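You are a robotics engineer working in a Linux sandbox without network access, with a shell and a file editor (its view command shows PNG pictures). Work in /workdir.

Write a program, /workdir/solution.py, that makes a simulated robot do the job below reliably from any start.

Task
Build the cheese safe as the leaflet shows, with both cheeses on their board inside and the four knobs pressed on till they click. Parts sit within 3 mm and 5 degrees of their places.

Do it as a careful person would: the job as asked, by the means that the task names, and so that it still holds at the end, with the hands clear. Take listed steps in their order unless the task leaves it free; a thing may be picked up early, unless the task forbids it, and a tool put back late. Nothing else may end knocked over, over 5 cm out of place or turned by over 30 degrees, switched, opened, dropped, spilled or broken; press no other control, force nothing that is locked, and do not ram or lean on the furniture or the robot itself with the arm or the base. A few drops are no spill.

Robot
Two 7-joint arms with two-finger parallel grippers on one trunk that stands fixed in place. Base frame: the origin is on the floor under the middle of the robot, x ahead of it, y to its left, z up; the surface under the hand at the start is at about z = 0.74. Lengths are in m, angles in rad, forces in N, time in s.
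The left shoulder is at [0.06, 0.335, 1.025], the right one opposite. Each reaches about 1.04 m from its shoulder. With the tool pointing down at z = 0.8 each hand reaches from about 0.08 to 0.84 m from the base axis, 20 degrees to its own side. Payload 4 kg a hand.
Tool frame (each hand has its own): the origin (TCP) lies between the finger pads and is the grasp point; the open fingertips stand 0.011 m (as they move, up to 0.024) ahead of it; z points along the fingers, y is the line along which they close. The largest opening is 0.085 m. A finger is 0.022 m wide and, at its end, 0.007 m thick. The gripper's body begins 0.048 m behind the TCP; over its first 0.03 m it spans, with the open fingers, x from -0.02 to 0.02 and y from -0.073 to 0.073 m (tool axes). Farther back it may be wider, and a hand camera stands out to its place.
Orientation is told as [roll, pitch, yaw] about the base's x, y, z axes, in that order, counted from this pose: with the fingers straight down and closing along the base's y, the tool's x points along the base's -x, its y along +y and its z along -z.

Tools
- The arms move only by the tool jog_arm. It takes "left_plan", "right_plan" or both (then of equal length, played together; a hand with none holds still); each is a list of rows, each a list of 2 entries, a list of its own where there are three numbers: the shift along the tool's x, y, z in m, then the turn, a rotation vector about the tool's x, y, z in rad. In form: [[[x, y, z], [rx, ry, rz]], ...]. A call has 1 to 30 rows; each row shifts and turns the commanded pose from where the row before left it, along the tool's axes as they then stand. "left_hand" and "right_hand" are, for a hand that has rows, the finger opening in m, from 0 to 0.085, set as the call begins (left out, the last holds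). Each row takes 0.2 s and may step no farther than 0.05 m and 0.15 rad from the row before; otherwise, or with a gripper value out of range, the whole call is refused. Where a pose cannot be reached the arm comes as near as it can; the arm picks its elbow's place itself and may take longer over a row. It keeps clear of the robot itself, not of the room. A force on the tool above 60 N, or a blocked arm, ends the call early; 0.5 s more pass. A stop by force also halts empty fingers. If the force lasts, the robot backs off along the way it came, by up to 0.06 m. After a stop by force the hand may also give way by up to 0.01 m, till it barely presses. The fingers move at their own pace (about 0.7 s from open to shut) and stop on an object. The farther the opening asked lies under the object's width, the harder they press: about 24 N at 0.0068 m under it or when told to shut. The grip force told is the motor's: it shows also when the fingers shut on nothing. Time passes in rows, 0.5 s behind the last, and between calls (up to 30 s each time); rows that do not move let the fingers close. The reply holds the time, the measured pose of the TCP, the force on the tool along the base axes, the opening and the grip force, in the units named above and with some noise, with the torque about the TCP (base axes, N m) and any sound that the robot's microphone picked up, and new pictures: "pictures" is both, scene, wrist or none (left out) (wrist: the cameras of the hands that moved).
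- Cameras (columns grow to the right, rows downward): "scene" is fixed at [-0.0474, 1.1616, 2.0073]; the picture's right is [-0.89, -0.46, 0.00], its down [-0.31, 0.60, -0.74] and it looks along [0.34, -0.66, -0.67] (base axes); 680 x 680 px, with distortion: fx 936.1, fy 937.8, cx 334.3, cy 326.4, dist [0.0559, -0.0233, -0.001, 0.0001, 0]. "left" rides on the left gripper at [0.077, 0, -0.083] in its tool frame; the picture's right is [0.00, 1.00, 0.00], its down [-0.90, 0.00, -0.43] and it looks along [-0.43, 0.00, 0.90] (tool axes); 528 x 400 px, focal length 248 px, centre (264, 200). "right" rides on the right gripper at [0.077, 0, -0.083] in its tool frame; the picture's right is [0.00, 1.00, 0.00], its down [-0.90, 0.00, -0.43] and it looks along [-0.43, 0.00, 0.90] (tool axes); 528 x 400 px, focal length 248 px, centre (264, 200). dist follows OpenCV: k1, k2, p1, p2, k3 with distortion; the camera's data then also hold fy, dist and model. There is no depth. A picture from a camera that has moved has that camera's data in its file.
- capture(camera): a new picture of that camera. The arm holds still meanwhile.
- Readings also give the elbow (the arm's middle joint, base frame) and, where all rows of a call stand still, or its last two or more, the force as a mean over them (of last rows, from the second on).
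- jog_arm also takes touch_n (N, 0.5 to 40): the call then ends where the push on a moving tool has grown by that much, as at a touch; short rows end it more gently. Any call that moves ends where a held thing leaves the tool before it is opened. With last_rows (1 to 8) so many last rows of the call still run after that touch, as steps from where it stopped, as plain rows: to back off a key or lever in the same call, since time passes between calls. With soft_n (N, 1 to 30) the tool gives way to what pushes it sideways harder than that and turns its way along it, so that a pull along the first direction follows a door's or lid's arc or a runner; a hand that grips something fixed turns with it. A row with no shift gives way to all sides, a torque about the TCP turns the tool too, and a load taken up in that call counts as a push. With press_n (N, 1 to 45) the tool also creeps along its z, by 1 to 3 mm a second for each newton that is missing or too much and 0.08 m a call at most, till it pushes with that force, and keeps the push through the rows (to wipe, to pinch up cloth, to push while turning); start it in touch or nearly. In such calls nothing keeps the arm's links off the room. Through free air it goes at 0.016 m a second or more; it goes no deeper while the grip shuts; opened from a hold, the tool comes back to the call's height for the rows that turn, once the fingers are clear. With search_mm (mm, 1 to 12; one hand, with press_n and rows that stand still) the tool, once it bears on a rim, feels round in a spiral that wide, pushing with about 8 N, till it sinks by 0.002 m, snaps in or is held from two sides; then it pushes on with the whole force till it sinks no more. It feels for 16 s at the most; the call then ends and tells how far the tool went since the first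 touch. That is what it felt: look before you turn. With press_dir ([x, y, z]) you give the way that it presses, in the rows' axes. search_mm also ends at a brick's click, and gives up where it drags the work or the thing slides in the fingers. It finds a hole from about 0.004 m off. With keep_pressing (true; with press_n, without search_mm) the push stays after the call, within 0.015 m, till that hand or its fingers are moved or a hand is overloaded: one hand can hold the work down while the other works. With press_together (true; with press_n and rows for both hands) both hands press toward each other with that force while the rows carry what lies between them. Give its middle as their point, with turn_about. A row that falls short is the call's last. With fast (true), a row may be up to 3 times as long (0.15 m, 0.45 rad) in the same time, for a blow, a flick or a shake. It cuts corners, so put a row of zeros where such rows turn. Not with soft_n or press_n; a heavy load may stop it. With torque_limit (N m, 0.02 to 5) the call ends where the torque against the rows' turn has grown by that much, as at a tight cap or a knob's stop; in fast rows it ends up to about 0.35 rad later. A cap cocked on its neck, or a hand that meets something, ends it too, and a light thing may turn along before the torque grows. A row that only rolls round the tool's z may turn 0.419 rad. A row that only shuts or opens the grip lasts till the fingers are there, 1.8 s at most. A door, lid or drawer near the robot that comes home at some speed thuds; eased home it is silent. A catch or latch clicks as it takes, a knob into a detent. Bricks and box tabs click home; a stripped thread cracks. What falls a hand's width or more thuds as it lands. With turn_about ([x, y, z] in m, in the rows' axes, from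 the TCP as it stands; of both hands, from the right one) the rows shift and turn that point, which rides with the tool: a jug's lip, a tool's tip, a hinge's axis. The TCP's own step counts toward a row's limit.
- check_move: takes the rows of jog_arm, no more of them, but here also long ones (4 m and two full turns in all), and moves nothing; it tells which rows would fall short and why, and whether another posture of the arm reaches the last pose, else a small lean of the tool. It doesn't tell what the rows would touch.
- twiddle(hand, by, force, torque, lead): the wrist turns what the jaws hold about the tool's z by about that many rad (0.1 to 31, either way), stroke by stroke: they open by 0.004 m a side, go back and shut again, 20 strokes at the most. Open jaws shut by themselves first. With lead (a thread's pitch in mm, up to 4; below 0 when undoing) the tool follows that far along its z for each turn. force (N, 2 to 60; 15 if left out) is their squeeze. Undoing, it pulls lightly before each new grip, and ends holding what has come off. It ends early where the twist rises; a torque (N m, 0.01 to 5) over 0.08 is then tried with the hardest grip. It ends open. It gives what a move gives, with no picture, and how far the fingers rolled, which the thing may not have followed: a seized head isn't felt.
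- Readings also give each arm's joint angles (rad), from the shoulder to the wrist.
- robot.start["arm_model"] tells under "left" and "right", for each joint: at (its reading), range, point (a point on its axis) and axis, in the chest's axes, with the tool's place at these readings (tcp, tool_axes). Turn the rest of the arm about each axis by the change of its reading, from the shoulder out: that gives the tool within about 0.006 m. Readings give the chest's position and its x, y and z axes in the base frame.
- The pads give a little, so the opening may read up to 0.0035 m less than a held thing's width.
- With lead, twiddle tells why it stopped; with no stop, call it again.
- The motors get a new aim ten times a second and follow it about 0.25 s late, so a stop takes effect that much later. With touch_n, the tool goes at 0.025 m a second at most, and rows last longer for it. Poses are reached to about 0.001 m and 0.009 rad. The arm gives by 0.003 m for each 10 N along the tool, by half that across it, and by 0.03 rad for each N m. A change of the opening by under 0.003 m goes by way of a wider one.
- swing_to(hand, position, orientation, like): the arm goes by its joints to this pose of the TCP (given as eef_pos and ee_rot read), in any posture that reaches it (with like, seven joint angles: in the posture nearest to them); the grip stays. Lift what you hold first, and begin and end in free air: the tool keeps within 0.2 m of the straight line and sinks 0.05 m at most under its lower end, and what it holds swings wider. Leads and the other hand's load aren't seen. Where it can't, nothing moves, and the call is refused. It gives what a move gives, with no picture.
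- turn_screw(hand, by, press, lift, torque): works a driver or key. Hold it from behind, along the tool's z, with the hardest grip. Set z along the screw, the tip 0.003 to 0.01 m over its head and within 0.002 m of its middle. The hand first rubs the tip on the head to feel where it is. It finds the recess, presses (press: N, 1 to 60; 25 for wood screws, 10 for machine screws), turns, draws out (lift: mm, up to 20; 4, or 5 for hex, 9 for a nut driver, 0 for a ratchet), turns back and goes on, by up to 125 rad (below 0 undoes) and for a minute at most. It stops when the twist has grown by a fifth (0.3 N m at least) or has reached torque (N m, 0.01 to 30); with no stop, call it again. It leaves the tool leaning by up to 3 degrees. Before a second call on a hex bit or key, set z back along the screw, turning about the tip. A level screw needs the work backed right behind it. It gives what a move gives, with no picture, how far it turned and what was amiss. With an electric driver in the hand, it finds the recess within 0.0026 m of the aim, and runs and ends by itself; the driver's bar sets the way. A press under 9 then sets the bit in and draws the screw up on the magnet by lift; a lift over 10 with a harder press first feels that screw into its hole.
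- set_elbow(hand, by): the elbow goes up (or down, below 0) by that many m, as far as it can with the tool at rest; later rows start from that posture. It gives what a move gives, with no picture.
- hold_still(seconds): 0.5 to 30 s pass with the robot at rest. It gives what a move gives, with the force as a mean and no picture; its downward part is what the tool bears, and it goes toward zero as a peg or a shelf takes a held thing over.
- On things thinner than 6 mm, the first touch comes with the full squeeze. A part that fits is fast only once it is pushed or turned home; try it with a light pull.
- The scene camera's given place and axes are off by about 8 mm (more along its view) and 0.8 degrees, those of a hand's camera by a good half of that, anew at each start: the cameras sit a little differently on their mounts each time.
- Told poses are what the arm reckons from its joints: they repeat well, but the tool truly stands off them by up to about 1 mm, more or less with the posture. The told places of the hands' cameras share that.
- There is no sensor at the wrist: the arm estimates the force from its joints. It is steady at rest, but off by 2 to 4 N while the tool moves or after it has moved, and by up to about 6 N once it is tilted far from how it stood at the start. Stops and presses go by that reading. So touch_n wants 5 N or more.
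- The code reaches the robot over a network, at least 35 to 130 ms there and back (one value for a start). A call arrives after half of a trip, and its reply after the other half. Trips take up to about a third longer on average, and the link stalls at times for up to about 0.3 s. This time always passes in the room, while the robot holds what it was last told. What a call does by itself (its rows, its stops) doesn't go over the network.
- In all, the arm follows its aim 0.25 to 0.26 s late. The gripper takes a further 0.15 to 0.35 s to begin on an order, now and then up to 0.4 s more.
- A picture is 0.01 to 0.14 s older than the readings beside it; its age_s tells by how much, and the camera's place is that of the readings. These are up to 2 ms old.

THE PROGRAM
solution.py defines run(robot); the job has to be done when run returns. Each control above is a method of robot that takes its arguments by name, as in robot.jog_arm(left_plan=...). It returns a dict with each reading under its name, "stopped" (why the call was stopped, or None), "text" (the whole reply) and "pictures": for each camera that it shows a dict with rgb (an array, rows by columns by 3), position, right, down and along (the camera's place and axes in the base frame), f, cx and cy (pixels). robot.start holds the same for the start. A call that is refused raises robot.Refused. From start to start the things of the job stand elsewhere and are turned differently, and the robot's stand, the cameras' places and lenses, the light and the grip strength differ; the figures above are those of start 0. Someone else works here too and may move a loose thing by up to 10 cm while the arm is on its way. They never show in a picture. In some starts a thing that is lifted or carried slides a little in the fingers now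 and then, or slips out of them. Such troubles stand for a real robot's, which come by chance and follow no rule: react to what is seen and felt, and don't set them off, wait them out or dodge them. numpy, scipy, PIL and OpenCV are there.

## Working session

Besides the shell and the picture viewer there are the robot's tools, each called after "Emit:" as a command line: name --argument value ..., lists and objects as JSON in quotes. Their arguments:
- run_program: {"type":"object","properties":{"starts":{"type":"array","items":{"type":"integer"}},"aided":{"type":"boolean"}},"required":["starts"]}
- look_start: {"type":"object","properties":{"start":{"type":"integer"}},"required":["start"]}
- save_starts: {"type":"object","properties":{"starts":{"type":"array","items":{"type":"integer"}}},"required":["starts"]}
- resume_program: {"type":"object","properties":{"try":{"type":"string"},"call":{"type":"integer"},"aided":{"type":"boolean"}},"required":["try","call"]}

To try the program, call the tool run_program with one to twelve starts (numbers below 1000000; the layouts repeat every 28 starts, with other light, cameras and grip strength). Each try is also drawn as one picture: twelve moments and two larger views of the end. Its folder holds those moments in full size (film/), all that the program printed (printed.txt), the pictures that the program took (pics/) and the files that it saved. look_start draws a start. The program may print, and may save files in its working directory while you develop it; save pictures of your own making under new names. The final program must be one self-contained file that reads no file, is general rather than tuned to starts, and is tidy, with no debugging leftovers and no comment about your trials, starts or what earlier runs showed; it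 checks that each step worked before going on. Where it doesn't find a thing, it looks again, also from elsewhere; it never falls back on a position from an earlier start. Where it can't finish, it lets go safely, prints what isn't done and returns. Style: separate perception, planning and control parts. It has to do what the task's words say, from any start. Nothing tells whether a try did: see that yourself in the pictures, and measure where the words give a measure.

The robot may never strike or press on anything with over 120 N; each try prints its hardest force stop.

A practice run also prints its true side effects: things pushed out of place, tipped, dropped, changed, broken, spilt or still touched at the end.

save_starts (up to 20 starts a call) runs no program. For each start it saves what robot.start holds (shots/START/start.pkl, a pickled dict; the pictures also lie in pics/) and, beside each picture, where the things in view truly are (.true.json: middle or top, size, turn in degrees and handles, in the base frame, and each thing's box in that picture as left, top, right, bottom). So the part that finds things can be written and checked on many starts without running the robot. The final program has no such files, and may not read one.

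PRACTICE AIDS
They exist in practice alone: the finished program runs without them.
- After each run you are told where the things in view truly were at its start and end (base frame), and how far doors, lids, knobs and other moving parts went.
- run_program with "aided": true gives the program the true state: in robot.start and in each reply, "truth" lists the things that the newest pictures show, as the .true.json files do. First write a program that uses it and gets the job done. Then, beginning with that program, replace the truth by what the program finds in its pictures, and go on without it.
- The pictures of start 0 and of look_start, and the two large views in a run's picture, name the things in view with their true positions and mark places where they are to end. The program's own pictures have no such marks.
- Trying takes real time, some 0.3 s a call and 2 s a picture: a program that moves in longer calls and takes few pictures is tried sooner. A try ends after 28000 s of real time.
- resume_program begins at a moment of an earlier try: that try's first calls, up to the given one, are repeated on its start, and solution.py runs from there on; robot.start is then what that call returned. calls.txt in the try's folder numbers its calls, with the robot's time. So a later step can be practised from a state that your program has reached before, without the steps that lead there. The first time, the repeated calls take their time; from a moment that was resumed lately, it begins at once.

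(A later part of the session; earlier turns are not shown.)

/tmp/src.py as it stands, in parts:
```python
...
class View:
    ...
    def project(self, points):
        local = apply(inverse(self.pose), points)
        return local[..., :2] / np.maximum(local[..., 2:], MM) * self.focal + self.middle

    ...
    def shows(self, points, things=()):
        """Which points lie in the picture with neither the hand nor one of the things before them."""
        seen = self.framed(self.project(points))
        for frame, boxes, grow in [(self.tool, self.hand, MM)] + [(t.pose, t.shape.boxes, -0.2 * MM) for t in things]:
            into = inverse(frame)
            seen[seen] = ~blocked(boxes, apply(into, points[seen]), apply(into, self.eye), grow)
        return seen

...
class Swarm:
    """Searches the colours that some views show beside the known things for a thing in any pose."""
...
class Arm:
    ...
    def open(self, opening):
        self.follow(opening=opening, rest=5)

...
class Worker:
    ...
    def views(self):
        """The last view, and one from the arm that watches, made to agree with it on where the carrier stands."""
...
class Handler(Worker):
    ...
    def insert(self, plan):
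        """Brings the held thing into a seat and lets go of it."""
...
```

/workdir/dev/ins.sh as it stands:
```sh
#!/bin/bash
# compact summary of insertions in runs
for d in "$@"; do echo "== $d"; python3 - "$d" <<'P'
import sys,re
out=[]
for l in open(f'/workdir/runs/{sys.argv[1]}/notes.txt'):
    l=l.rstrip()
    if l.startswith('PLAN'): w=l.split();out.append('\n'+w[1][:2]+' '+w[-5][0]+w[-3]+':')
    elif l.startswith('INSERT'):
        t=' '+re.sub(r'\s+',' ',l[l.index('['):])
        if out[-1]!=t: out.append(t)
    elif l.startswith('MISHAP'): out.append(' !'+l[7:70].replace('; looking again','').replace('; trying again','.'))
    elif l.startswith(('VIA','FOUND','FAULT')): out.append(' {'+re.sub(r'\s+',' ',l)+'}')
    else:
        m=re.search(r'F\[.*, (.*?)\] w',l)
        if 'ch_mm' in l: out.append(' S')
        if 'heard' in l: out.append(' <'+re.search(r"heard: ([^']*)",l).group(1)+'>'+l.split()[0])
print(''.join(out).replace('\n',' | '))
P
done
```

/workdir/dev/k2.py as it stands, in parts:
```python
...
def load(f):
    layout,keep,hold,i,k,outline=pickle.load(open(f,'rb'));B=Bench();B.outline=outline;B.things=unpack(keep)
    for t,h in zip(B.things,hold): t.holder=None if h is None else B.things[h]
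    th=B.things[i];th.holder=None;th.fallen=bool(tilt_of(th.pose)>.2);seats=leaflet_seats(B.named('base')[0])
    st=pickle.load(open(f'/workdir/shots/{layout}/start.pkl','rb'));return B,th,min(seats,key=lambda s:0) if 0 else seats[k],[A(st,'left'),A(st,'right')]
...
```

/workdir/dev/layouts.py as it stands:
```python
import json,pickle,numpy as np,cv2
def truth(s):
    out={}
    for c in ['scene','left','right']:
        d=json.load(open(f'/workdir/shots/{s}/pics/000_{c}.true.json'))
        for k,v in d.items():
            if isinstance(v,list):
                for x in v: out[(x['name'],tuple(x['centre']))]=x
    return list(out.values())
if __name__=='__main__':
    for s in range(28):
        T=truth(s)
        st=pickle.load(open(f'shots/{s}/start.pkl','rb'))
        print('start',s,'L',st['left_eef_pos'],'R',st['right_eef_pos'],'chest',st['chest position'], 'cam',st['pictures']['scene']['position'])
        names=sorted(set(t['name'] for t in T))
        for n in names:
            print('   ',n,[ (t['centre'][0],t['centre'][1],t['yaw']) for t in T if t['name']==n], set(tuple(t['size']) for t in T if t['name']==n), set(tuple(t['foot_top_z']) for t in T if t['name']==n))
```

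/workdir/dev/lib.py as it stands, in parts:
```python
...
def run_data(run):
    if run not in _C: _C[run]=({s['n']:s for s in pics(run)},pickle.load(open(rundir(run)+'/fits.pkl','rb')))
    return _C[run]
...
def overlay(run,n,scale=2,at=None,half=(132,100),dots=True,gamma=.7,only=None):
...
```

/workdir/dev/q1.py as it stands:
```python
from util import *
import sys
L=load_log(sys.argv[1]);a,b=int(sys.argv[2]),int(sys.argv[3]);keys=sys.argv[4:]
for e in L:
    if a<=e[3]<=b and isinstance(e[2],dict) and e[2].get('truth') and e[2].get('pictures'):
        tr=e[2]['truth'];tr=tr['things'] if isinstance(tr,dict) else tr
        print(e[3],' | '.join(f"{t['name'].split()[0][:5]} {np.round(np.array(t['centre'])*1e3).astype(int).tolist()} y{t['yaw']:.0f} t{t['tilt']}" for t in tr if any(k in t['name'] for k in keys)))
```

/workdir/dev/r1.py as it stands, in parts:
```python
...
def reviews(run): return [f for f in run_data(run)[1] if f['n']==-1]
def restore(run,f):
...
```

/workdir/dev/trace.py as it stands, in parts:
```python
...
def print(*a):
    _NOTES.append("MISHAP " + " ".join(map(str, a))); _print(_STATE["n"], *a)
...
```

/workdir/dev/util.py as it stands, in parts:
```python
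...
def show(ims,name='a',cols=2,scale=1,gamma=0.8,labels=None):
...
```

```bash
cd /workdir/dev; sed -i "s/^NAMES={/import collections\nNAMES={'panel holder':'panel rack','post holder':'post rack',/" p1.py; cat > r2.py <<'E'
# crops round a point in the views of a review:  r2.py run:firstview:x,y,z ...
from r1 import *
ims=[];lab=[]
for arg in sys.argv[1:]:
    run,n,at=arg.split(':');run='026_start'+run if '_' not in run else run;at=np.array(eval(at))
    f=[f for f in reviews(run) if f['ns'][0]==int(n)][-1];B,views,T=restore(run,f)
    vs=sorted([v for v in views if v.shows(at[None])[0]],key=lambda v:np.linalg.norm(v.eye-at))[:3]
    for v in vs+[None]*(3-len(vs)):
        if v is None: ims.append(np.zeros((10,10,3),np.uint8));lab.append('');continue
        c=np.clip(v.project(at).astype(int),100,v.size-100);ims.append(v.rgb[c[1]-100:c[1]+100,c[0]-100:c[0]+100].astype(np.uint8));lab.append(run[-3:])
show(ims,cols=6,scale=1.3,labels=lab)
E
export OMP_NUM_THREADS=1; (python r1.py 026_start140 026_start144 > /tmp/o1 &  python r1.py 026_start145 026_start143 > /tmp/o2; wait); cat /tmp/o1 /tmp/o2 | cut -c1-150; python q1.py 026_start151 105 110 post | cut -c1-250;python q1.py 026_start148 245 250 long; python q1.py 026_start149 314 320 roof
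```

```text
start140 46 3 cheese [0.10 311mm t0/102] [0.05 123mm t0/102] [0.02 60mm t0/102] 2s
start140 56 8 cheese [0.52 60mm t0/102] [0.37 313mm t0/102] [0.26 598mm t100/102] 23s
start140 56 16 cheese [0.35 60mm t0/102] [0.33 312mm t0/102] [0.20 557mm t83/102] 19s
start144 77 3 post [0.77 2mm t90/90] [0.51 11mm t106/90] [0.50 5mm t90/90] 2s
start144 100 3 post [0.78 2mm t90/90] [0.78 2mm t90/90] [0.64 2mm t90/90] 1s
start144 145 3 post [0.39 12mm t24/0] [0.37 15mm t156/0] [0.37 15mm t177/0] 3s
start144 154 8 post [0.43 34mm t154/0] [0.39 16mm t176/0] [0.38 30mm t25/0] 4s
start144 154 16 post [0.56 3mm t180/0] [0.34 6mm t1/0] [0.33 52mm t0/0] 6s
start145 57 3 cheese [0.73 1mm t0/0] [0.73 0mm t0/0] [0.73 1mm t0/0] 4s
start145 100 3 post [0.75 1mm t90/90] [0.72 6mm t90/90] [0.51 11mm t96/90] 2s
start145 108 3 post [0.69 1mm t90/90] [0.62 2mm t88/90] [0.62 5mm t90/90] 2s
start145 223 3 long panel [0.45 262mm t30/0] [0.37 138mm t0/0] [0.36 61mm t86/0] 3s
start145 233 8 long panel [0.48 40mm t0/0] [0.46 49mm t0/0] [0.39 139mm t0/0] 5s
start145 233 16 long panel [0.47 41mm t0/0] [0.34 140mm t0/0] [0.33 49mm t0/0] 8s
start143 30 3 board [0.84 2mm t27/27] [0.57 120mm t0/27] [0.55 28mm t129/27] 3s
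start143 38 3 board [0.81 1mm t27/27] [0.79 1mm t28/27] [0.78 27mm t152/27] 3s
start143 110 3 post [0.52 7mm t88/90] [0.47 3mm t90/90] [0.41 12mm t90/90] 2s
start143 175 3 short panel [0.46 36mm t0/109] [0.43 204mm t100/109] [0.41 142mm t0/2] 2s
start143 185 8 short panel [0.42 36mm t0/109] [0.35 657mm t37/109] [0.35 144mm t0/2] 5s
start143 185 16 short panel [0.68 2mm t67/109] [0.41 36mm t0/109] [0.32 666mm t37/109] 6s
start143 220 3 short panel [0.67 0mm t70/109] [0.66 2mm t67/109] [0.56 9mm t79/109] 2s
start143 242 3 short panel [0.72 2mm t65/69] [0.50 38mm t16/69] [0.48 46mm t19/69] 2s
start143 252 3 short panel [0.70 3mm t65/69] [0.57 144mm t1/0] [0.56 51mm t20/69] 1s
start143 271 3 short panel [0.75 1mm t112/69] [0.72 3mm t115/69] [0.47 56mm t11/69] 2s
start143 318 3 short panel [0.87 340mm t63/0] [0.84 1mm t0/0] [0.37 143mm t0/0] 2s
start143 326 3 short panel [0.50 376mm t140/0] [0.47 144mm t0/0] [0.46 375mm t143/0] 2s
start143 337 8 short panel [0.35 143mm t0/0] [0.32 637mm t45/0] [0.32 666mm t40/0] 3s
start143 337 16 short panel [0.34 741mm t34/0] [0.33 714mm t39/0] [0.32 720mm t38/0] 6s
105 corne [459, 238, 811] y-97 t0 | corne [531, 55, 803] y-159 t0 | corne [448, 138, 811] y-97 t0 | corne [442, 89, 811] y-97 t0
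109 corne [459, 238, 811] y-97 t0 | corne [531, 55, 803] y-159 t0 | corne [448, 138, 811] y-97 t0 | corne [442, 89, 811] y-97 t0
245 long [729, -156, 813] y-90 t0 | long [675, -277, 775] y0 t40
247 long [729, -156, 813] y-90 t0 | long [675, -277, 775] y0 t40
314 chees [614, -50, 898] y110 t14
316 chees [614, -50, 898] y110 t14
319 chees [614, -50, 898] y110 t14
```

```bash
cd /workdir/dev; python q1.py 026_start144 145 148 post | cut -c1-250;python q1.py 026_start145 223 228 long; python q1.py 026_start143 326 330 short; python q1.py 026_start140 46 50 cheese;  python r2.py 140:46:0.655,-0.455,0.789 151:105:0.531,0.055,0.803 148:245:0.675,-0.277,0.775 149:314:0.614,-0.05,0.898 
```

```text
145 corne [577, -84, 816] y95 t0 | corne [472, 259, 811] y-114 t0 | corne [539, 70, 803] y-161 t0 | corne [431, 168, 811] y-114 t0
223 long [545, -288, 812] y-49 t0 | long [636, -332, 792] y-77 t0
225 long [545, -288, 812] y-49 t0 | long [636, -332, 792] y-77 t0
326 short [540, -364, 792] y87 t0 | short [579, -366, 792] y-93 t0
330 short [540, -364, 792] y87 t0 | short [579, -366, 792] y-93 t0
46 chees [496, -152, 757] y-88 t0 | chees [497, -152, 787] y92 t0 | small [845, -498, 755] y128 t0 | small [655, -455, 789] y87 t102 | chees [643, 127, 761] y-85 t0
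48 chees [496, -152, 757] y-88 t0 | chees [497, -152, 787] y92 t0 | small [845, -498, 755] y128 t0 | small [655, -455, 789] y87 t102 | chees [643, 127, 761] y-85 t0
```

View /workdir/dev/a.png

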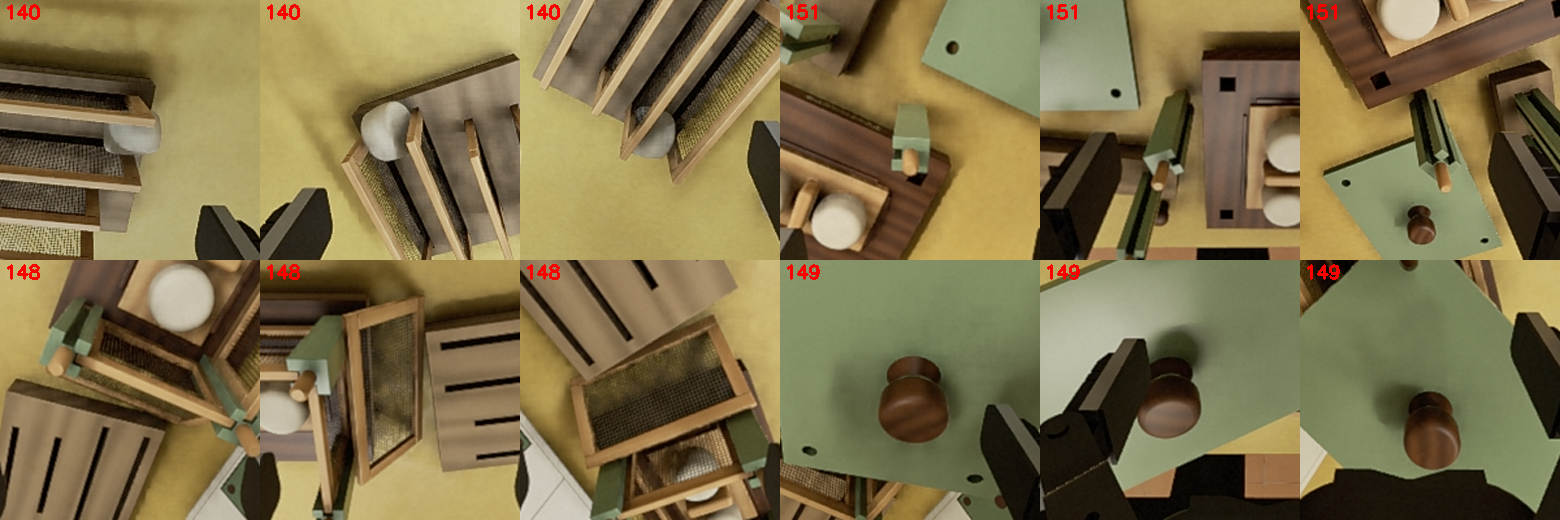

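```bash
cd /workdir/dev; cat > r3.py <<'E'
# evidence maps:  r3.py run:firstview ...
from r1 import *
ims=[]
for arg in sys.argv[1:]:
    run,n=arg.split(':');run='026_start'+run if '_' not in run else run
    f=[f for f in reviews(run) if f['ns'][0]==int(n)][-1];B,views,T=restore(run,f)
    part=[t for t in B.things if t.astray][0];S=Swarm(B,part,views[:2])
    for v,m in zip(views,S.maps): ims+=[v.rgb.astype(np.uint8),np.repeat((np.clip(m,0,1)*255).astype(np.uint8)[...,None],3,2)]
show(ims,cols=4,scale=0.75)
E
python r3.py 148:245 145:223 143:175 140:46
```

```text
(no output)
```

View /workdir/dev/a.png

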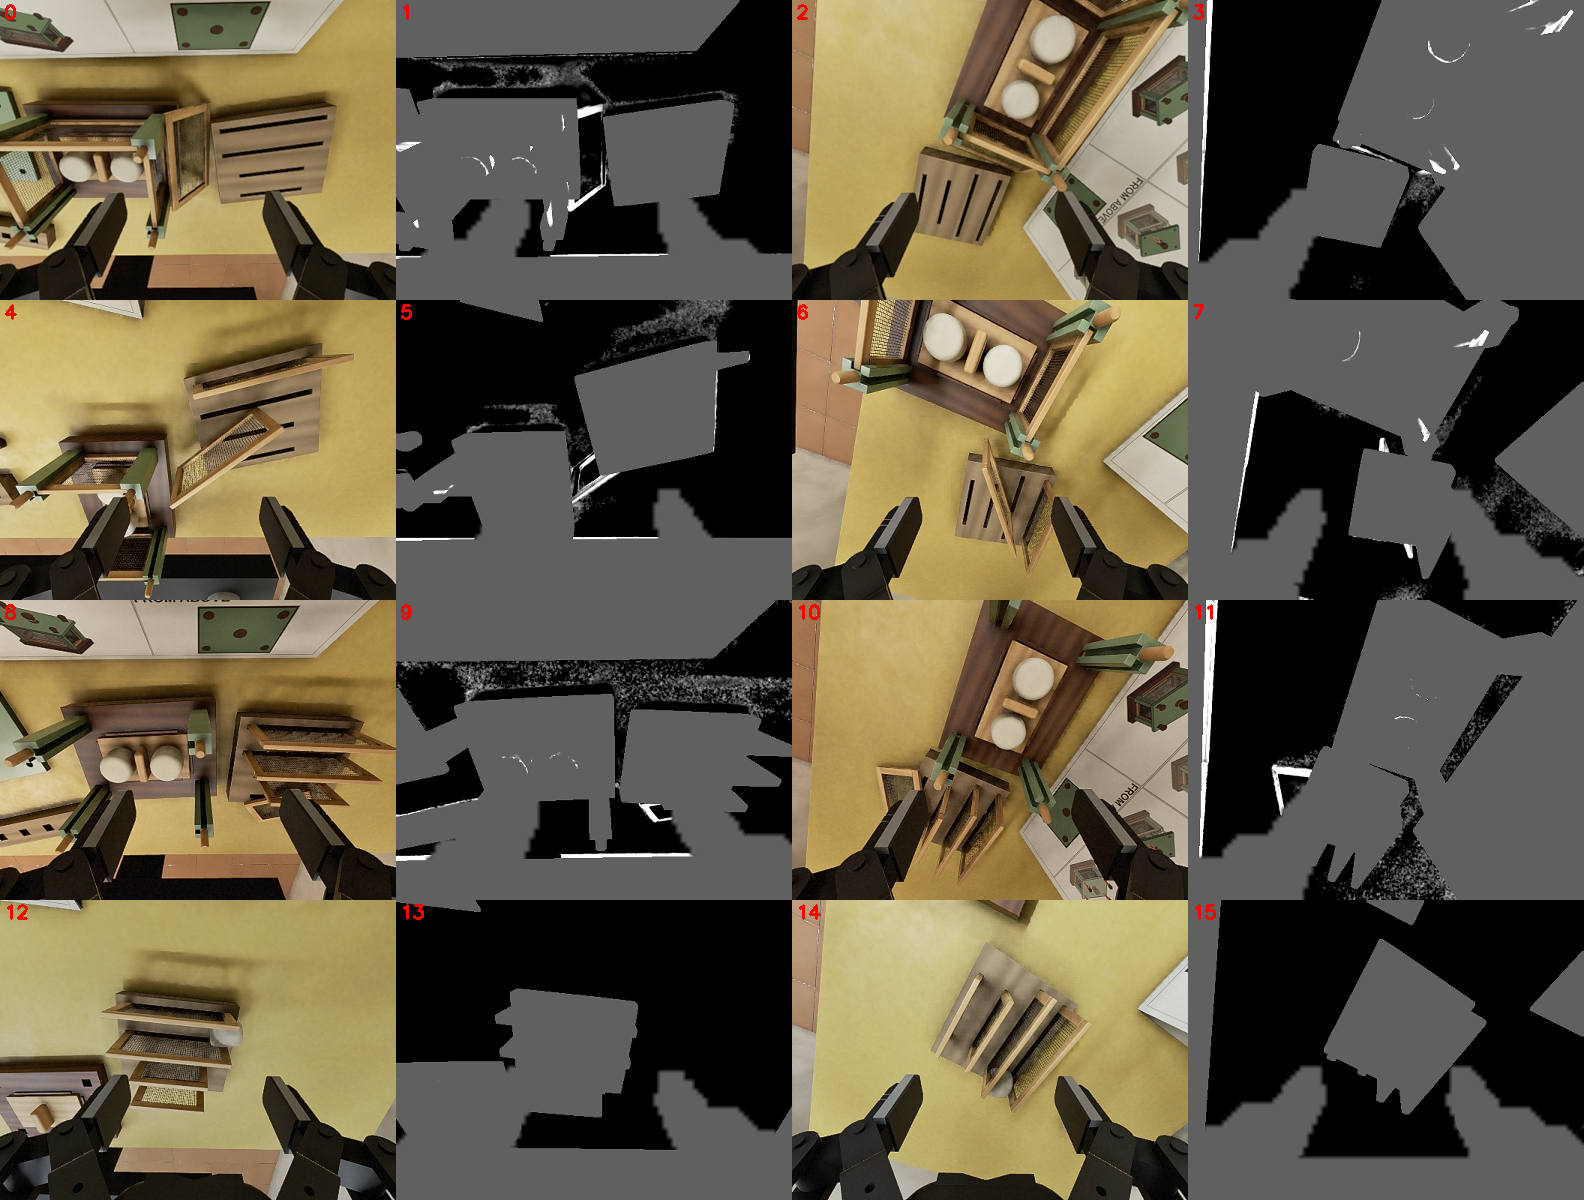

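```bash
cd /workdir/dev; cat > /tmp/a.py <<'E'
import sys; sys.path.insert(0,'/workdir/dev')
from lib import *
for r in sorted(glob.glob('/workdir/runs/02[4-6]_*')):
    run=r.split('/')[-1];L=pickle.load(open(r+'/log.pkl','rb'));last=None
    for e in L:
        if isinstance(e[2],str):
            s=e[1]['hand'] if 'hand' in e[1] else None
            print(run,e[3],e[2][:110]); 
            if s: print('   ',s,last[s+'_eef_pos'],np.round(last[s+'_joint angles'],1),'->',np.round(e[1]['position'],2),np.round(e[1]['like'],1),'other',last[('left' if s=='right' else 'right')+'_eef_pos'])
        else: last=e[2]
print(L[0][2]['arm_model']['left']['range'])
E
python /tmp/a.py; ./ins.sh 026_start143 026_start147 026_start142 | cut -c1-3000
```

```text
024_start57 163 it found no way there; nothing moved
    left [0.3602, 0.5598, 1.0801] [-0.6  0.2  0.   1.6 -0.   1.4  0.1] -> [ 0.37 -0.25  1.03] [ 1.5  1.   0.   0.8  0.9  1.6 -1.8] other [0.5465, -0.2054, 1.0005]
024_start57 166 it found no way there; nothing moved
    left [0.3602, 0.5598, 1.0801] [-0.6  0.2  0.   1.6 -0.   1.4  0.1] -> [ 0.37 -0.25  1.03] [ 1.5  1.   0.   0.8  0.9  1.6 -1.8] other [0.5465, -0.2054, 1.001]
024_start57 169 it found no way there; nothing moved
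    left [0.3602, 0.5598, 1.0801] [-0.6  0.2  0.   1.6 -0.   1.4  0.1] -> [ 0.37 -0.25  1.03] [ 1.5  1.   0.   0.8  0.9  1.6 -1.8] other [0.5461, -0.2054, 1.0008]
024_start57 212 it found no way there; nothing moved
    left [0.36, 0.5604, 1.0803] [-0.6  0.2  0.   1.6 -0.   1.4  0.1] -> [ 0.37 -0.25  1.03] [ 1.5  1.   0.   0.8  0.9  1.6 -1.8] other [0.5463, -0.2049, 1.001]
024_start57 215 it found no way there; nothing moved
    left [0.3601, 0.5603, 1.0803] [-0.6  0.2  0.   1.6 -0.   1.4  0.1] -> [ 0.37 -0.25  1.03] [ 1.5  1.   0.   0.8  0.9  1.6 -1.8] other [0.5466, -0.2049, 1.0006]
024_start57 218 it found no way there; nothing moved
    left [0.3601, 0.5603, 1.0803] [-0.6  0.2  0.   1.6 -0.   1.4  0.1] -> [ 0.37 -0.25  1.03] [ 1.5  1.   0.   0.8  0.9  1.6 -1.8] other [0.5462, -0.2052, 1.0004]
024_start57 276 it found no way there; nothing moved
    left [0.3595, 0.56, 1.0799] [-0.6  0.2  0.1  1.6 -0.   1.4  0.1] -> [ 0.37 -0.25  1.03] [ 1.5  1.   0.   0.8  0.9  1.6 -1.8] other [0.5464, -0.2053, 1.0003]
024_start57 279 it found no way there; nothing moved
    left [0.3596, 0.56, 1.0799] [-0.6  0.2  0.1  1.6 -0.   1.4  0.1] -> [ 0.37 -0.25  1.03] [ 1.5  1.   0.   0.8  0.9  1.6 -1.8] other [0.5466, -0.2053, 0.9999]
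024_start57 282 it found no way there; nothing moved
    left [0.3596, 0.56, 1.0799] [-0.6  0.2  0.1  1.6 -0.   1.4  0.1] -> [ 0.37 -0.25  1.03] [ 1.5  1.   0.   0.8  0.9  1.6 -1.8] other [0.5455, -0.2052, 1.0001]
024_start75 199 it found no way there; nothing moved
    left [0.36, 0.5597, 1.08] [-0.6  0.2  0.   1.6 -0.   1.4  0.1] -> [ 0.33 -0.22  1.03] [ 1.5  0.8  0.   1.   0.9  1.6 -1.9] other [0.5059, -0.1693, 1.002]
024_start75 202 it found no way there; nothing moved
    left [0.36, 0.5596, 1.08] [-0.6  0.2  0.   1.6 -0.   1.4  0.1] -> [ 0.33 -0.22  1.03] [ 1.5  0.8  0.   1.   0.9  1.6 -1.9] other [0.5065, -0.1698, 1.0019]
024_start75 205 it found no way there; nothing moved
    left [0.36, 0.5596, 1.08] [-0.6  0.2  0.   1.6 -0.   1.4  0.1] -> [ 0.33 -0.22  1.03] [ 1.5  0.8  0.   1.   0.9  1.6 -1.9] other [0.5055, -0.1695, 1.0023]
024_start75 262 it found no way there; nothing moved
    right [0.5069, -0.1727, 0.9904] [-0.2  0.6 -0.8  1.4  0.4  1.3  1.1] -> [ 0.36 -0.56  1.08] [-0.7  0.2  0.   1.6 -0.   1.4  0.1] other [0.3326, -0.2182, 1.0288]
024_start75 263 it found no way there; nothing moved
    right [0.5069, -0.1727, 0.9904] [-0.2  0.6 -0.8  1.4  0.4  1.3  1.1] -> [ 0.36 -0.56  1.08] [-0.7  0.2  0.   1.6 -0.   1.4  0.1] other [0.3326, -0.2182, 1.0288]
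024_start75 264 it found no way there; nothing moved
    right [0.5069, -0.1727, 0.9904] [-0.2  0.6 -0.8  1.4  0.4  1.3  1.1] -> [ 0.36 -0.56  1.08] [-0.7  0.2  0.   1.6 -0.   1.4  0.1] other [0.3326, -0.2182, 1.0288]
024_start75 265 it found no way there; nothing moved
    right [0.5069, -0.1727, 0.9904] [-0.2  0.6 -0.8  1.4  0.4  1.3  1.1] -> [ 0.36 -0.56  1.08] [-0.7  0.2  0.   1.6 -0.   1.4  0.1] other [0.3326, -0.2182, 1.0288]
024_start75 266 it found no way there; nothing moved
    right [0.5069, -0.1727, 0.9904] [-0.2  0.6 -0.8  1.4  0.4  1.3  1.1] -> [ 0.36 -0.56  1.08] [-0.7  0.2  0.   1.6 -0.   1.4  0.1] other [0.3326, -0.2182, 1.0288]
024_start75 267 it found no way there; nothing moved
    right [0.5069, -0.1727, 0.9904] [-0.2  0.6 -0.8  1.4  0.4  1.3  1.1] -> [ 0.36 -0.56  1.08] [-0.7  0.2  0.   1.6 -0.   1.4  0.1] other [0.3326, -0.2182, 1.0288]
026_start143 298 it found no way there; nothing moved
    right [0.526, 0.0832, 1.0715] [ 0.5  0.4  0.1  1.5 -0.9  0.9 -3. ] -> [ 0.62 -0.23  1.07] [ 0.2  0.7  0.   0.9 -0.   1.6 -0.1] other [0.3598, 0.5602, 1.0798]
026_start143 300 it found no way there; nothing moved
    right [0.5261, 0.083, 1.0763] [ 0.5  0.4  0.1  1.5 -0.9  0.9 -3. ] -> [ 0.62 -0.23  1.07] [ 0.2  0.7  0.   0.9 -0.   1.6 -0.1] other [0.3598, 0.5602, 1.0798]
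026_start143 302 it found no way there; nothing moved
    right [0.5262, 0.0833, 1.0813] [ 0.5  0.4  0.1  1.5 -0.9  0.9 -3. ] -> [ 0.62 -0.23  1.07] [ 0.2  0.7  0.   0.9 -0.   1.6 -0.1] other [0.3598, 0.5602, 1.0798]
026_start147 125 it found no way there; nothing moved
    left [0.5444, -0.0486, 1.0709] [ 0.9  1.  -0.4  0.4  1.1  2.   1.3] -> [0.46 0.29 1.07] [-0.2  0.6  0.   1.2 -0.4  1.9 -0.6] other [0.3606, -0.5601, 1.0797]
026_start147 127 it found no way there; nothing moved
    left [0.5446, -0.0484, 1.0761] [ 0.9  1.  -0.4  0.4  1.1  2.   1.3] -> [0.46 0.29 1.07] [-0.2  0.6  0.   1.2 -0.4  1.9 -0.6] other [0.3606, -0.56, 1.0797]
026_start147 129 it found no way there; nothing moved
    left [0.5444, -0.0488, 1.0806] [ 0.9  1.  -0.4  0.4  1.1  2.   1.3] -> [0.46 0.29 1.07] [-0.2  0.6  0.   1.2 -0.4  2.  -0.6] other [0.3606, -0.56, 1.0796]
026_start150 295 it found no way there; nothing moved
    left [0.4866, -0.1062, 1.0282] [ 1.   0.3  0.   2.   1.8  0.4 -2.1] -> [0.36 0.56 1.08] [-0.7  0.2  0.   1.6  0.   1.4  0.1] other [0.6444, -0.1954, 0.9153]
[[-3.05433, 3.05433], [-2.19911, 2.19911], [-3.05433, 3.05433], [0.03491, 2.53073], [-3.05433, 3.05433], [-2.04204, 2.04204], [-3.05433, 3.05433]]
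== 026_start143
 {FAULTS {'random': [3, 1], 'post 2': 'drop', 'board 1': 'drop', 'short panel 1': 'drop', 'knob 3': 'slide'}} | bo r0: {FAULT drop at 11/17} !the board fell out of the fingers {FOUND board True [ 0.506 -0.201 0.773] tilt 27 fallen True holder None} {FOUND board True [ 0.506 -0.201 0.772] tilt 27 fallen True holder None} | bo r-15: [ 0.2 -0.2 0.6] | ch r0: [ 0.1 -0.4 0.3] | ch r5: [ 0.5 -0. 0.1] | po r0: [ 0.1 -0.7 1. ] | po r0: {FAULT drop at 9/19} <thud>108 !the post fell out of the fingers {FOUND post True [ 0.607 -0.013 0.752] tilt 90 fallen True holder None} | po r0: {VIA base [ 0.669 -0.069 0.754] tilt 0.0 giver left pitch 90 cost 0.39h42 pinch 0 at [0.62 0.04 0.81]} [-0.6 0.9 1.6] | po r0: [0. 0.3 0.8] | po r0: [0.3 0.1 0.2] | sh r0: {FAULT drop at 11/15} !the short panel fell out of the fingers {FOUND short panel False [ 0.621 -0.231 0.785] tilt 0 fallen False holder None} {FOUND short panel False [ 0.621 -0.231 0.785] tilt 0 fallen False holder None} {FOUND short panel True [ 0.514 -0.369 0.769] tilt 67 fallen True holder None} {FOUND short panel True [ 0.515 -0.368 0.767] tilt 71 fallen True holder None} | sh r0: {VIA base [ 0.621 -0.23 0.77 ] tilt 0.0 giver left pitch 90 cost 1.65h25 pinch 1 at [0.57 0.15 0.84]} !the short panel fell out of the fingers {FOUND short panel True [ 0.624 -0.008 0.719] tilt 24 fallen True holder None} {FOUND short panel True [ 0.61 -0.028 0.767] tilt 65 fallen True holder None} | sh r0: {VIA base [ 0.62 -0.231 0.77 ] tilt 0.0 giver left pitch -90 cost 1.51h25 pinch 1 at [0.52 0.15 0.83]} !the fingers missed the short panel {FOUND short panel True [ 0.61 -0.03 0.766] tilt 68 fallen True holder None} | sh r0: {VIA base [ 0.62 -0.231 0.77 ] tilt 0.0 giver left pitch 0 cost 1.39h6 pinch -1 at [0.54 0.14 0.83]} !the right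 arm refused a move: it found no way there; nothing mo !the right arm refused a move: it found no way there; nothing mo !the right arm refused a move: it found no way there; nothing mo [ 0. 0. -1.] !the short panel can't be put in {FOUND short panel True [ 0.615 -0.028 0.772] tilt 63 fallen True holder None} {FOUND short panel False [ 0.615 -0.028 0.772] tilt 63 fallen True holder None} {FOUND short panel False [ 0.615 -0.028 0.772] tilt 63 fallen True holder None} {FOUND short panel False [ 0.615 -0.028 0.772] tilt 63 fallen True holder None} !not found: short panel !not in place: short panel, short panel, long panel, long panel,
== 026_start147
 {FAULTS {'random': [3, 1], 'post 2': 'drop', 'cheese 2': 'drop', 'cheese 1': 'drop', 'long panel 2': 'slide'}} | bo r0: [ 0.7 -0. 0.8] | ch r0: {FAULT drop at 9/16} !the cheese fell out of the fingers {FOUND cheese True [ 0.694 -0.35 0.761] tilt 74 fallen True holder None} {FOUND cheese True [ 0.694 -0.349 0.76 ] tilt 75 fallen True holder None} | ch r80: {VIA None [ 0.548 -0.046 0.759] tilt 1.3} {FAULT drop at 10/19} !the cheese fell out of the fingers {FOUND knob True [ 0.667 -0.03 0.753] tilt 0 fallen False holder None} {FOUND cheese True [ 0.751 -0.102 0.755] tilt 0 fallen False holder None} {FOUND cheese True [ 0.743 -0.099 0.761] tilt 80 fallen True holder None} | ch l-40: {VIA None [ 0.55 -0.04 0.74] tilt 0.0} !the cheese isn't to be made out in the hand. !the cheese isn't to be made out in the hand. !the cheese isn't to be made out in the hand. !the left arm refused a move: it found no way there; nothing mov !the left arm refused a move: it found no way there; nothing mov !the left arm refused a move: it found no way there; nothing mov !the cheese can't be put in {FOUND cheese True [ 0.551 -0.043 0.754] tilt 0 fallen False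 holder None} | ch r0: [-0.1 0.3 0.7] | ch r10: [0.3 0. 0.3] | po r0: [ 0.8 -0.5 1.1] | po r0: {FAULT drop at 11/21} !the post fell out of the fingers {FOUND knob True [ 0.68 -0.018 0.753] tilt 0 fallen False holder None} {FOUND post True [ 0.695 -0.081 0.751] tilt 90 fallen True holder None} | po r0: {VIA base [ 0.729 -0.17 0.753] tilt 0.0 giver left pitch 80 cost 0.19h41 pinch 0 at [0.62 0.04 0.81]} [ 0.8 -0.1 0.4] | po r0: [ 0.7 -0.3 0.7] | po r0: [ 0.4 0.7 -0.1] | sh r-10: [ 0.6 -0. -0.7] | sh r0: [1.2 0.3 1.2] | lo r0: [ 1. -0.4 1.4] | lo r0: {FAULT slide 9 0.01} [1.1 0.2 0.4] | ro r15: [0.1 0. 1.2] | kn r0: <snap>365 [0.5 0.7 1.3] | kn r5: <snap>377 [0.2 0.3 0.9] | kn r20: <snap>390 [ 1.5 -0.1 1. ] | kn l5: <snap>407 [-0. -0.3 1.1] !the cheese safe is built
== 026_start142
 {FAULTS {'random': [3, 1], 'post 4': 'drop', 'cheese 2': 'drop', 'short panel 2': 'drop', 'long panel 2': 'slide'}} | bo r0: [0.3 0.5 0.2] | ch r0: [-0.1 0.6 0.4] | ch r0: {FAULT drop at 4/24} !the cheese fell out of the fingers {FOUND cheese True [ 0.633 -0.547 0.753] tilt 0 fallen False holder None} {FOUND cheese True [ 0.633 -0.547 0.753] tilt 0 fallen False holder None} | ch r-5: [-0.1 0.1 0.5] | po r0: [ 0.5 0.4 -0.1] | po r0: [ 0.3 0.3 -0. ] | po r0: [-0.4 -0.2 -0.4] | po r0: {FAULT drop at 8/13} !the post fell out of the fingers {FOUND post True [ 0.507 -0.147 0.77 ] tilt 66 fallen True holder None} | po r0: {VIA base [ 0.515 -0.195 0.752] tilt 0.0 giver left pitch 80 cost 0.06h42 pinch 0 at [0.62 0.16 0.8 ]} [-0.7 0.3 -1.1] | sh r0: [-0.4 0.3 0.4] | sh r0: {FAULT drop at 0/15} !the short panel fell out of the fingers {FOUND short panel True [ 0.56 -0.43 0.783] tilt 0 fallen False holder None} {FOUND short panel False [ 0.56 -0.43 0.783] tilt 0 fallen False holder None} {FOUND short panel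 True [ 0.636 -0.437 0.791] tilt 0 fallen False holder panel rack} | sh r0: !the panel rack isn't where it was {FOUND short panel True [ 0.591 -0.438 0.77 ] tilt 89 fallen True holder None} | sh l-30: {VIA base [ 0.543 -0.243 0.768] tilt 0.0 giver right pitch 0 cost 0.82h6 pinch 1 at [0.6 0.1 0.81]} !the fingers missed the short panel {FOUND short panel True [ 0.59 -0.438 0.77 ] tilt 89 fallen True holder None} | sh l-30: {VIA base [ 0.542 -0.243 0.768] tilt 0.0 giver right pitch 0 cost 0.82h6 pinch 1 at [0.6 0.1 0.81]} !the fingers missed the short panel {FOUND short panel True [ 0.59 -0.438 0.77 ] tilt 89 fallen True holder None} | sh l-30: {VIA base [ 0.543 -0.243 0.768] tilt 0.0 giver right pitch 0 cost 0.82h6 pinch 1 at [0.6 0.1 0.81]} !the fingers missed the short panel {FOUND short panel True [ 0.59 -0.438 0.77 ] tilt 89 fallen True holder None} | sh l-30: {VIA base [ 0.543 -0.243 0.768] tilt 0.0 giver right pitch 0 cost 0.82h6 pinch 1 at [0.6 0.1 0.81]} !the fingers missed the short panel {FOUND short panel True [ 0.589 -0.439 0.77 ] tilt 89 fallen True holder None} | sh l-30: {VIA base [ 0.543 -0.243 0.768] tilt 0.0 giver right pitch 0 cost 0.82h6 pinch 1 at [0.6 0.1 0.81]} !the fingers missed the short panel {FOUND short panel True [ 0.589 -0.438 0.77 ] tilt 89 fallen True holder None} | sh l-30: {VIA base [ 0.543 -0.243 0.768] tilt 0.0 giver right pitch 0 cost 0.82h6 pinch 1 at [0.6 0.1 0.81]} !the fingers missed the short panel {FOUND short panel True [ 0.59 -0.438 0.77 ] tilt 89 fallen True holder None} | sh l-30: {VIA base [ 0.543 -0.242 0.768] tilt 0.0 giver right pitch 0 cost 0.82h6 pinch 1 at [0.6 0.1 0.81]} !the fingers missed the short panel {FOUND short panel True [ 0.59 -0.439 0.77 ] tilt 89 fallen True holder None} !giving up on a short panel !not in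 place: short panel, long panel, long panel, roof, knob, 
```

```bash
cd /workdir/dev; grep -n -B14 -m2 "fingers missed" ../runs/026_start142/notes.txt | cut -c1-170 | tail -16; cat > /tmp/a.py <<'E'
import sys; sys.path.insert(0,'/workdir/dev')
from lib import *
ims=[]
for run,ns in (('026_start150',(328,330,346)),('026_start142',None)):
    if ns is None:
        P=run_data(run)[0];ns=[n for n in P if abs(P[n]['out']['right_width']-0.018)<0.001 and P[n]['side']=='right'][:3];print(ns)
    for n in ns: ims.append(overlay(run,n,scale=2,at=(264,260),half=(132,120),only=[0,2]))
show(ims,cols=3,gamma=1)
E
python /tmp/a.py; python q1.py 026_start142 200 215 short
```

```text
--
568-PLAN short panel left pitch -30 cost 1.38h80
569-VIA base [ 0.542 -0.243  0.768] tilt 0.0 giver right pitch 0 cost 0.82h6 pinch 1 at [0.6  0.1  0.81]
570-289 jog r t957 r7 p[0.5466, -0.4384, 0.9395] F[1.4, -0.9, 1.6] w0.018 g0.2 q3 -0.08 _hand=0.018  
571-290 jog r t962 r4 p[0.5468, -0.4384, 0.8293] F[0.5, -1.1, 2.0] w0.018 g0.0 q3 -0.09 uch_n=12 wrist  
572-     fit short panel+0 v1 0.55/168 d[-0.2  0.2  0.5] r[ 0. -1.  7.]
573-     fit short panel+0 v1 0.56/168 d[-0.2  0.7  0.5] r[ 6. -2.  5.]
574-291 jog r t963 r1 p[0.5496, -0.4396, 0.8098] F[-0.2, -0.7, 3.3] w0.018 g0.0 q3 -0.08   
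575-292 jog r t965 r2 p[0.5509, -0.4395, 0.7998] F[0.0, -0.3, 1.8] w0.018 g0.0 q3 -0.08 uch_n=10 wrist  
576-     fit short panel+0 v1 0.55/159 d[-0.1 -0.  -0.2] r[1. 1. 3.]
577-     fit short panel+0 v1 0.55/159 d[-0.5  1.3 -0.2] r[18.  4.  3.]
578-293 jog r t966 r4 p[0.5517, -0.4388, 0.7876] F[-0.4, -0.5, 3.5] w0.018 g0.1 q3 -0.08 uch_n=5  
579-294 jog r t969 r6 p[0.5517, -0.4388, 0.7876] F[-0.2, -0.2, 2.6] w0.0 g25.1 q3 -0.08 _hand=0  
580-295 jog r t971 r5 p[0.5516, -0.4388, 0.7877] F[-0.5, -0.1, 2.1] w0.018 g0.1 q3 -0.08 _hand=0.018  
581-296 jog r t972 r3 p[0.5466, -0.4395, 0.8377] F[1.7, 0.3, 1.4] w0.018 g0.1 q3 -0.08   
582:MISHAP the fingers missed the short panel; looking again
[272, 274, 290]
201 short [680, -160, 813] y-59 t0 | short [591, -438, 771] y-89 t90
203 short [680, -160, 813] y-59 t0 | short [591, -438, 771] y-89 t90
207 short [680, -160, 813] y-59 t0 | short [591, -438, 771] y-89 t90
209 short [680, -160, 813] y-59 t0 | short [591, -438, 771] y-89 t90
213 short [680, -160, 813] y-59 t0 | short [591, -438, 771] y-89 t90
```

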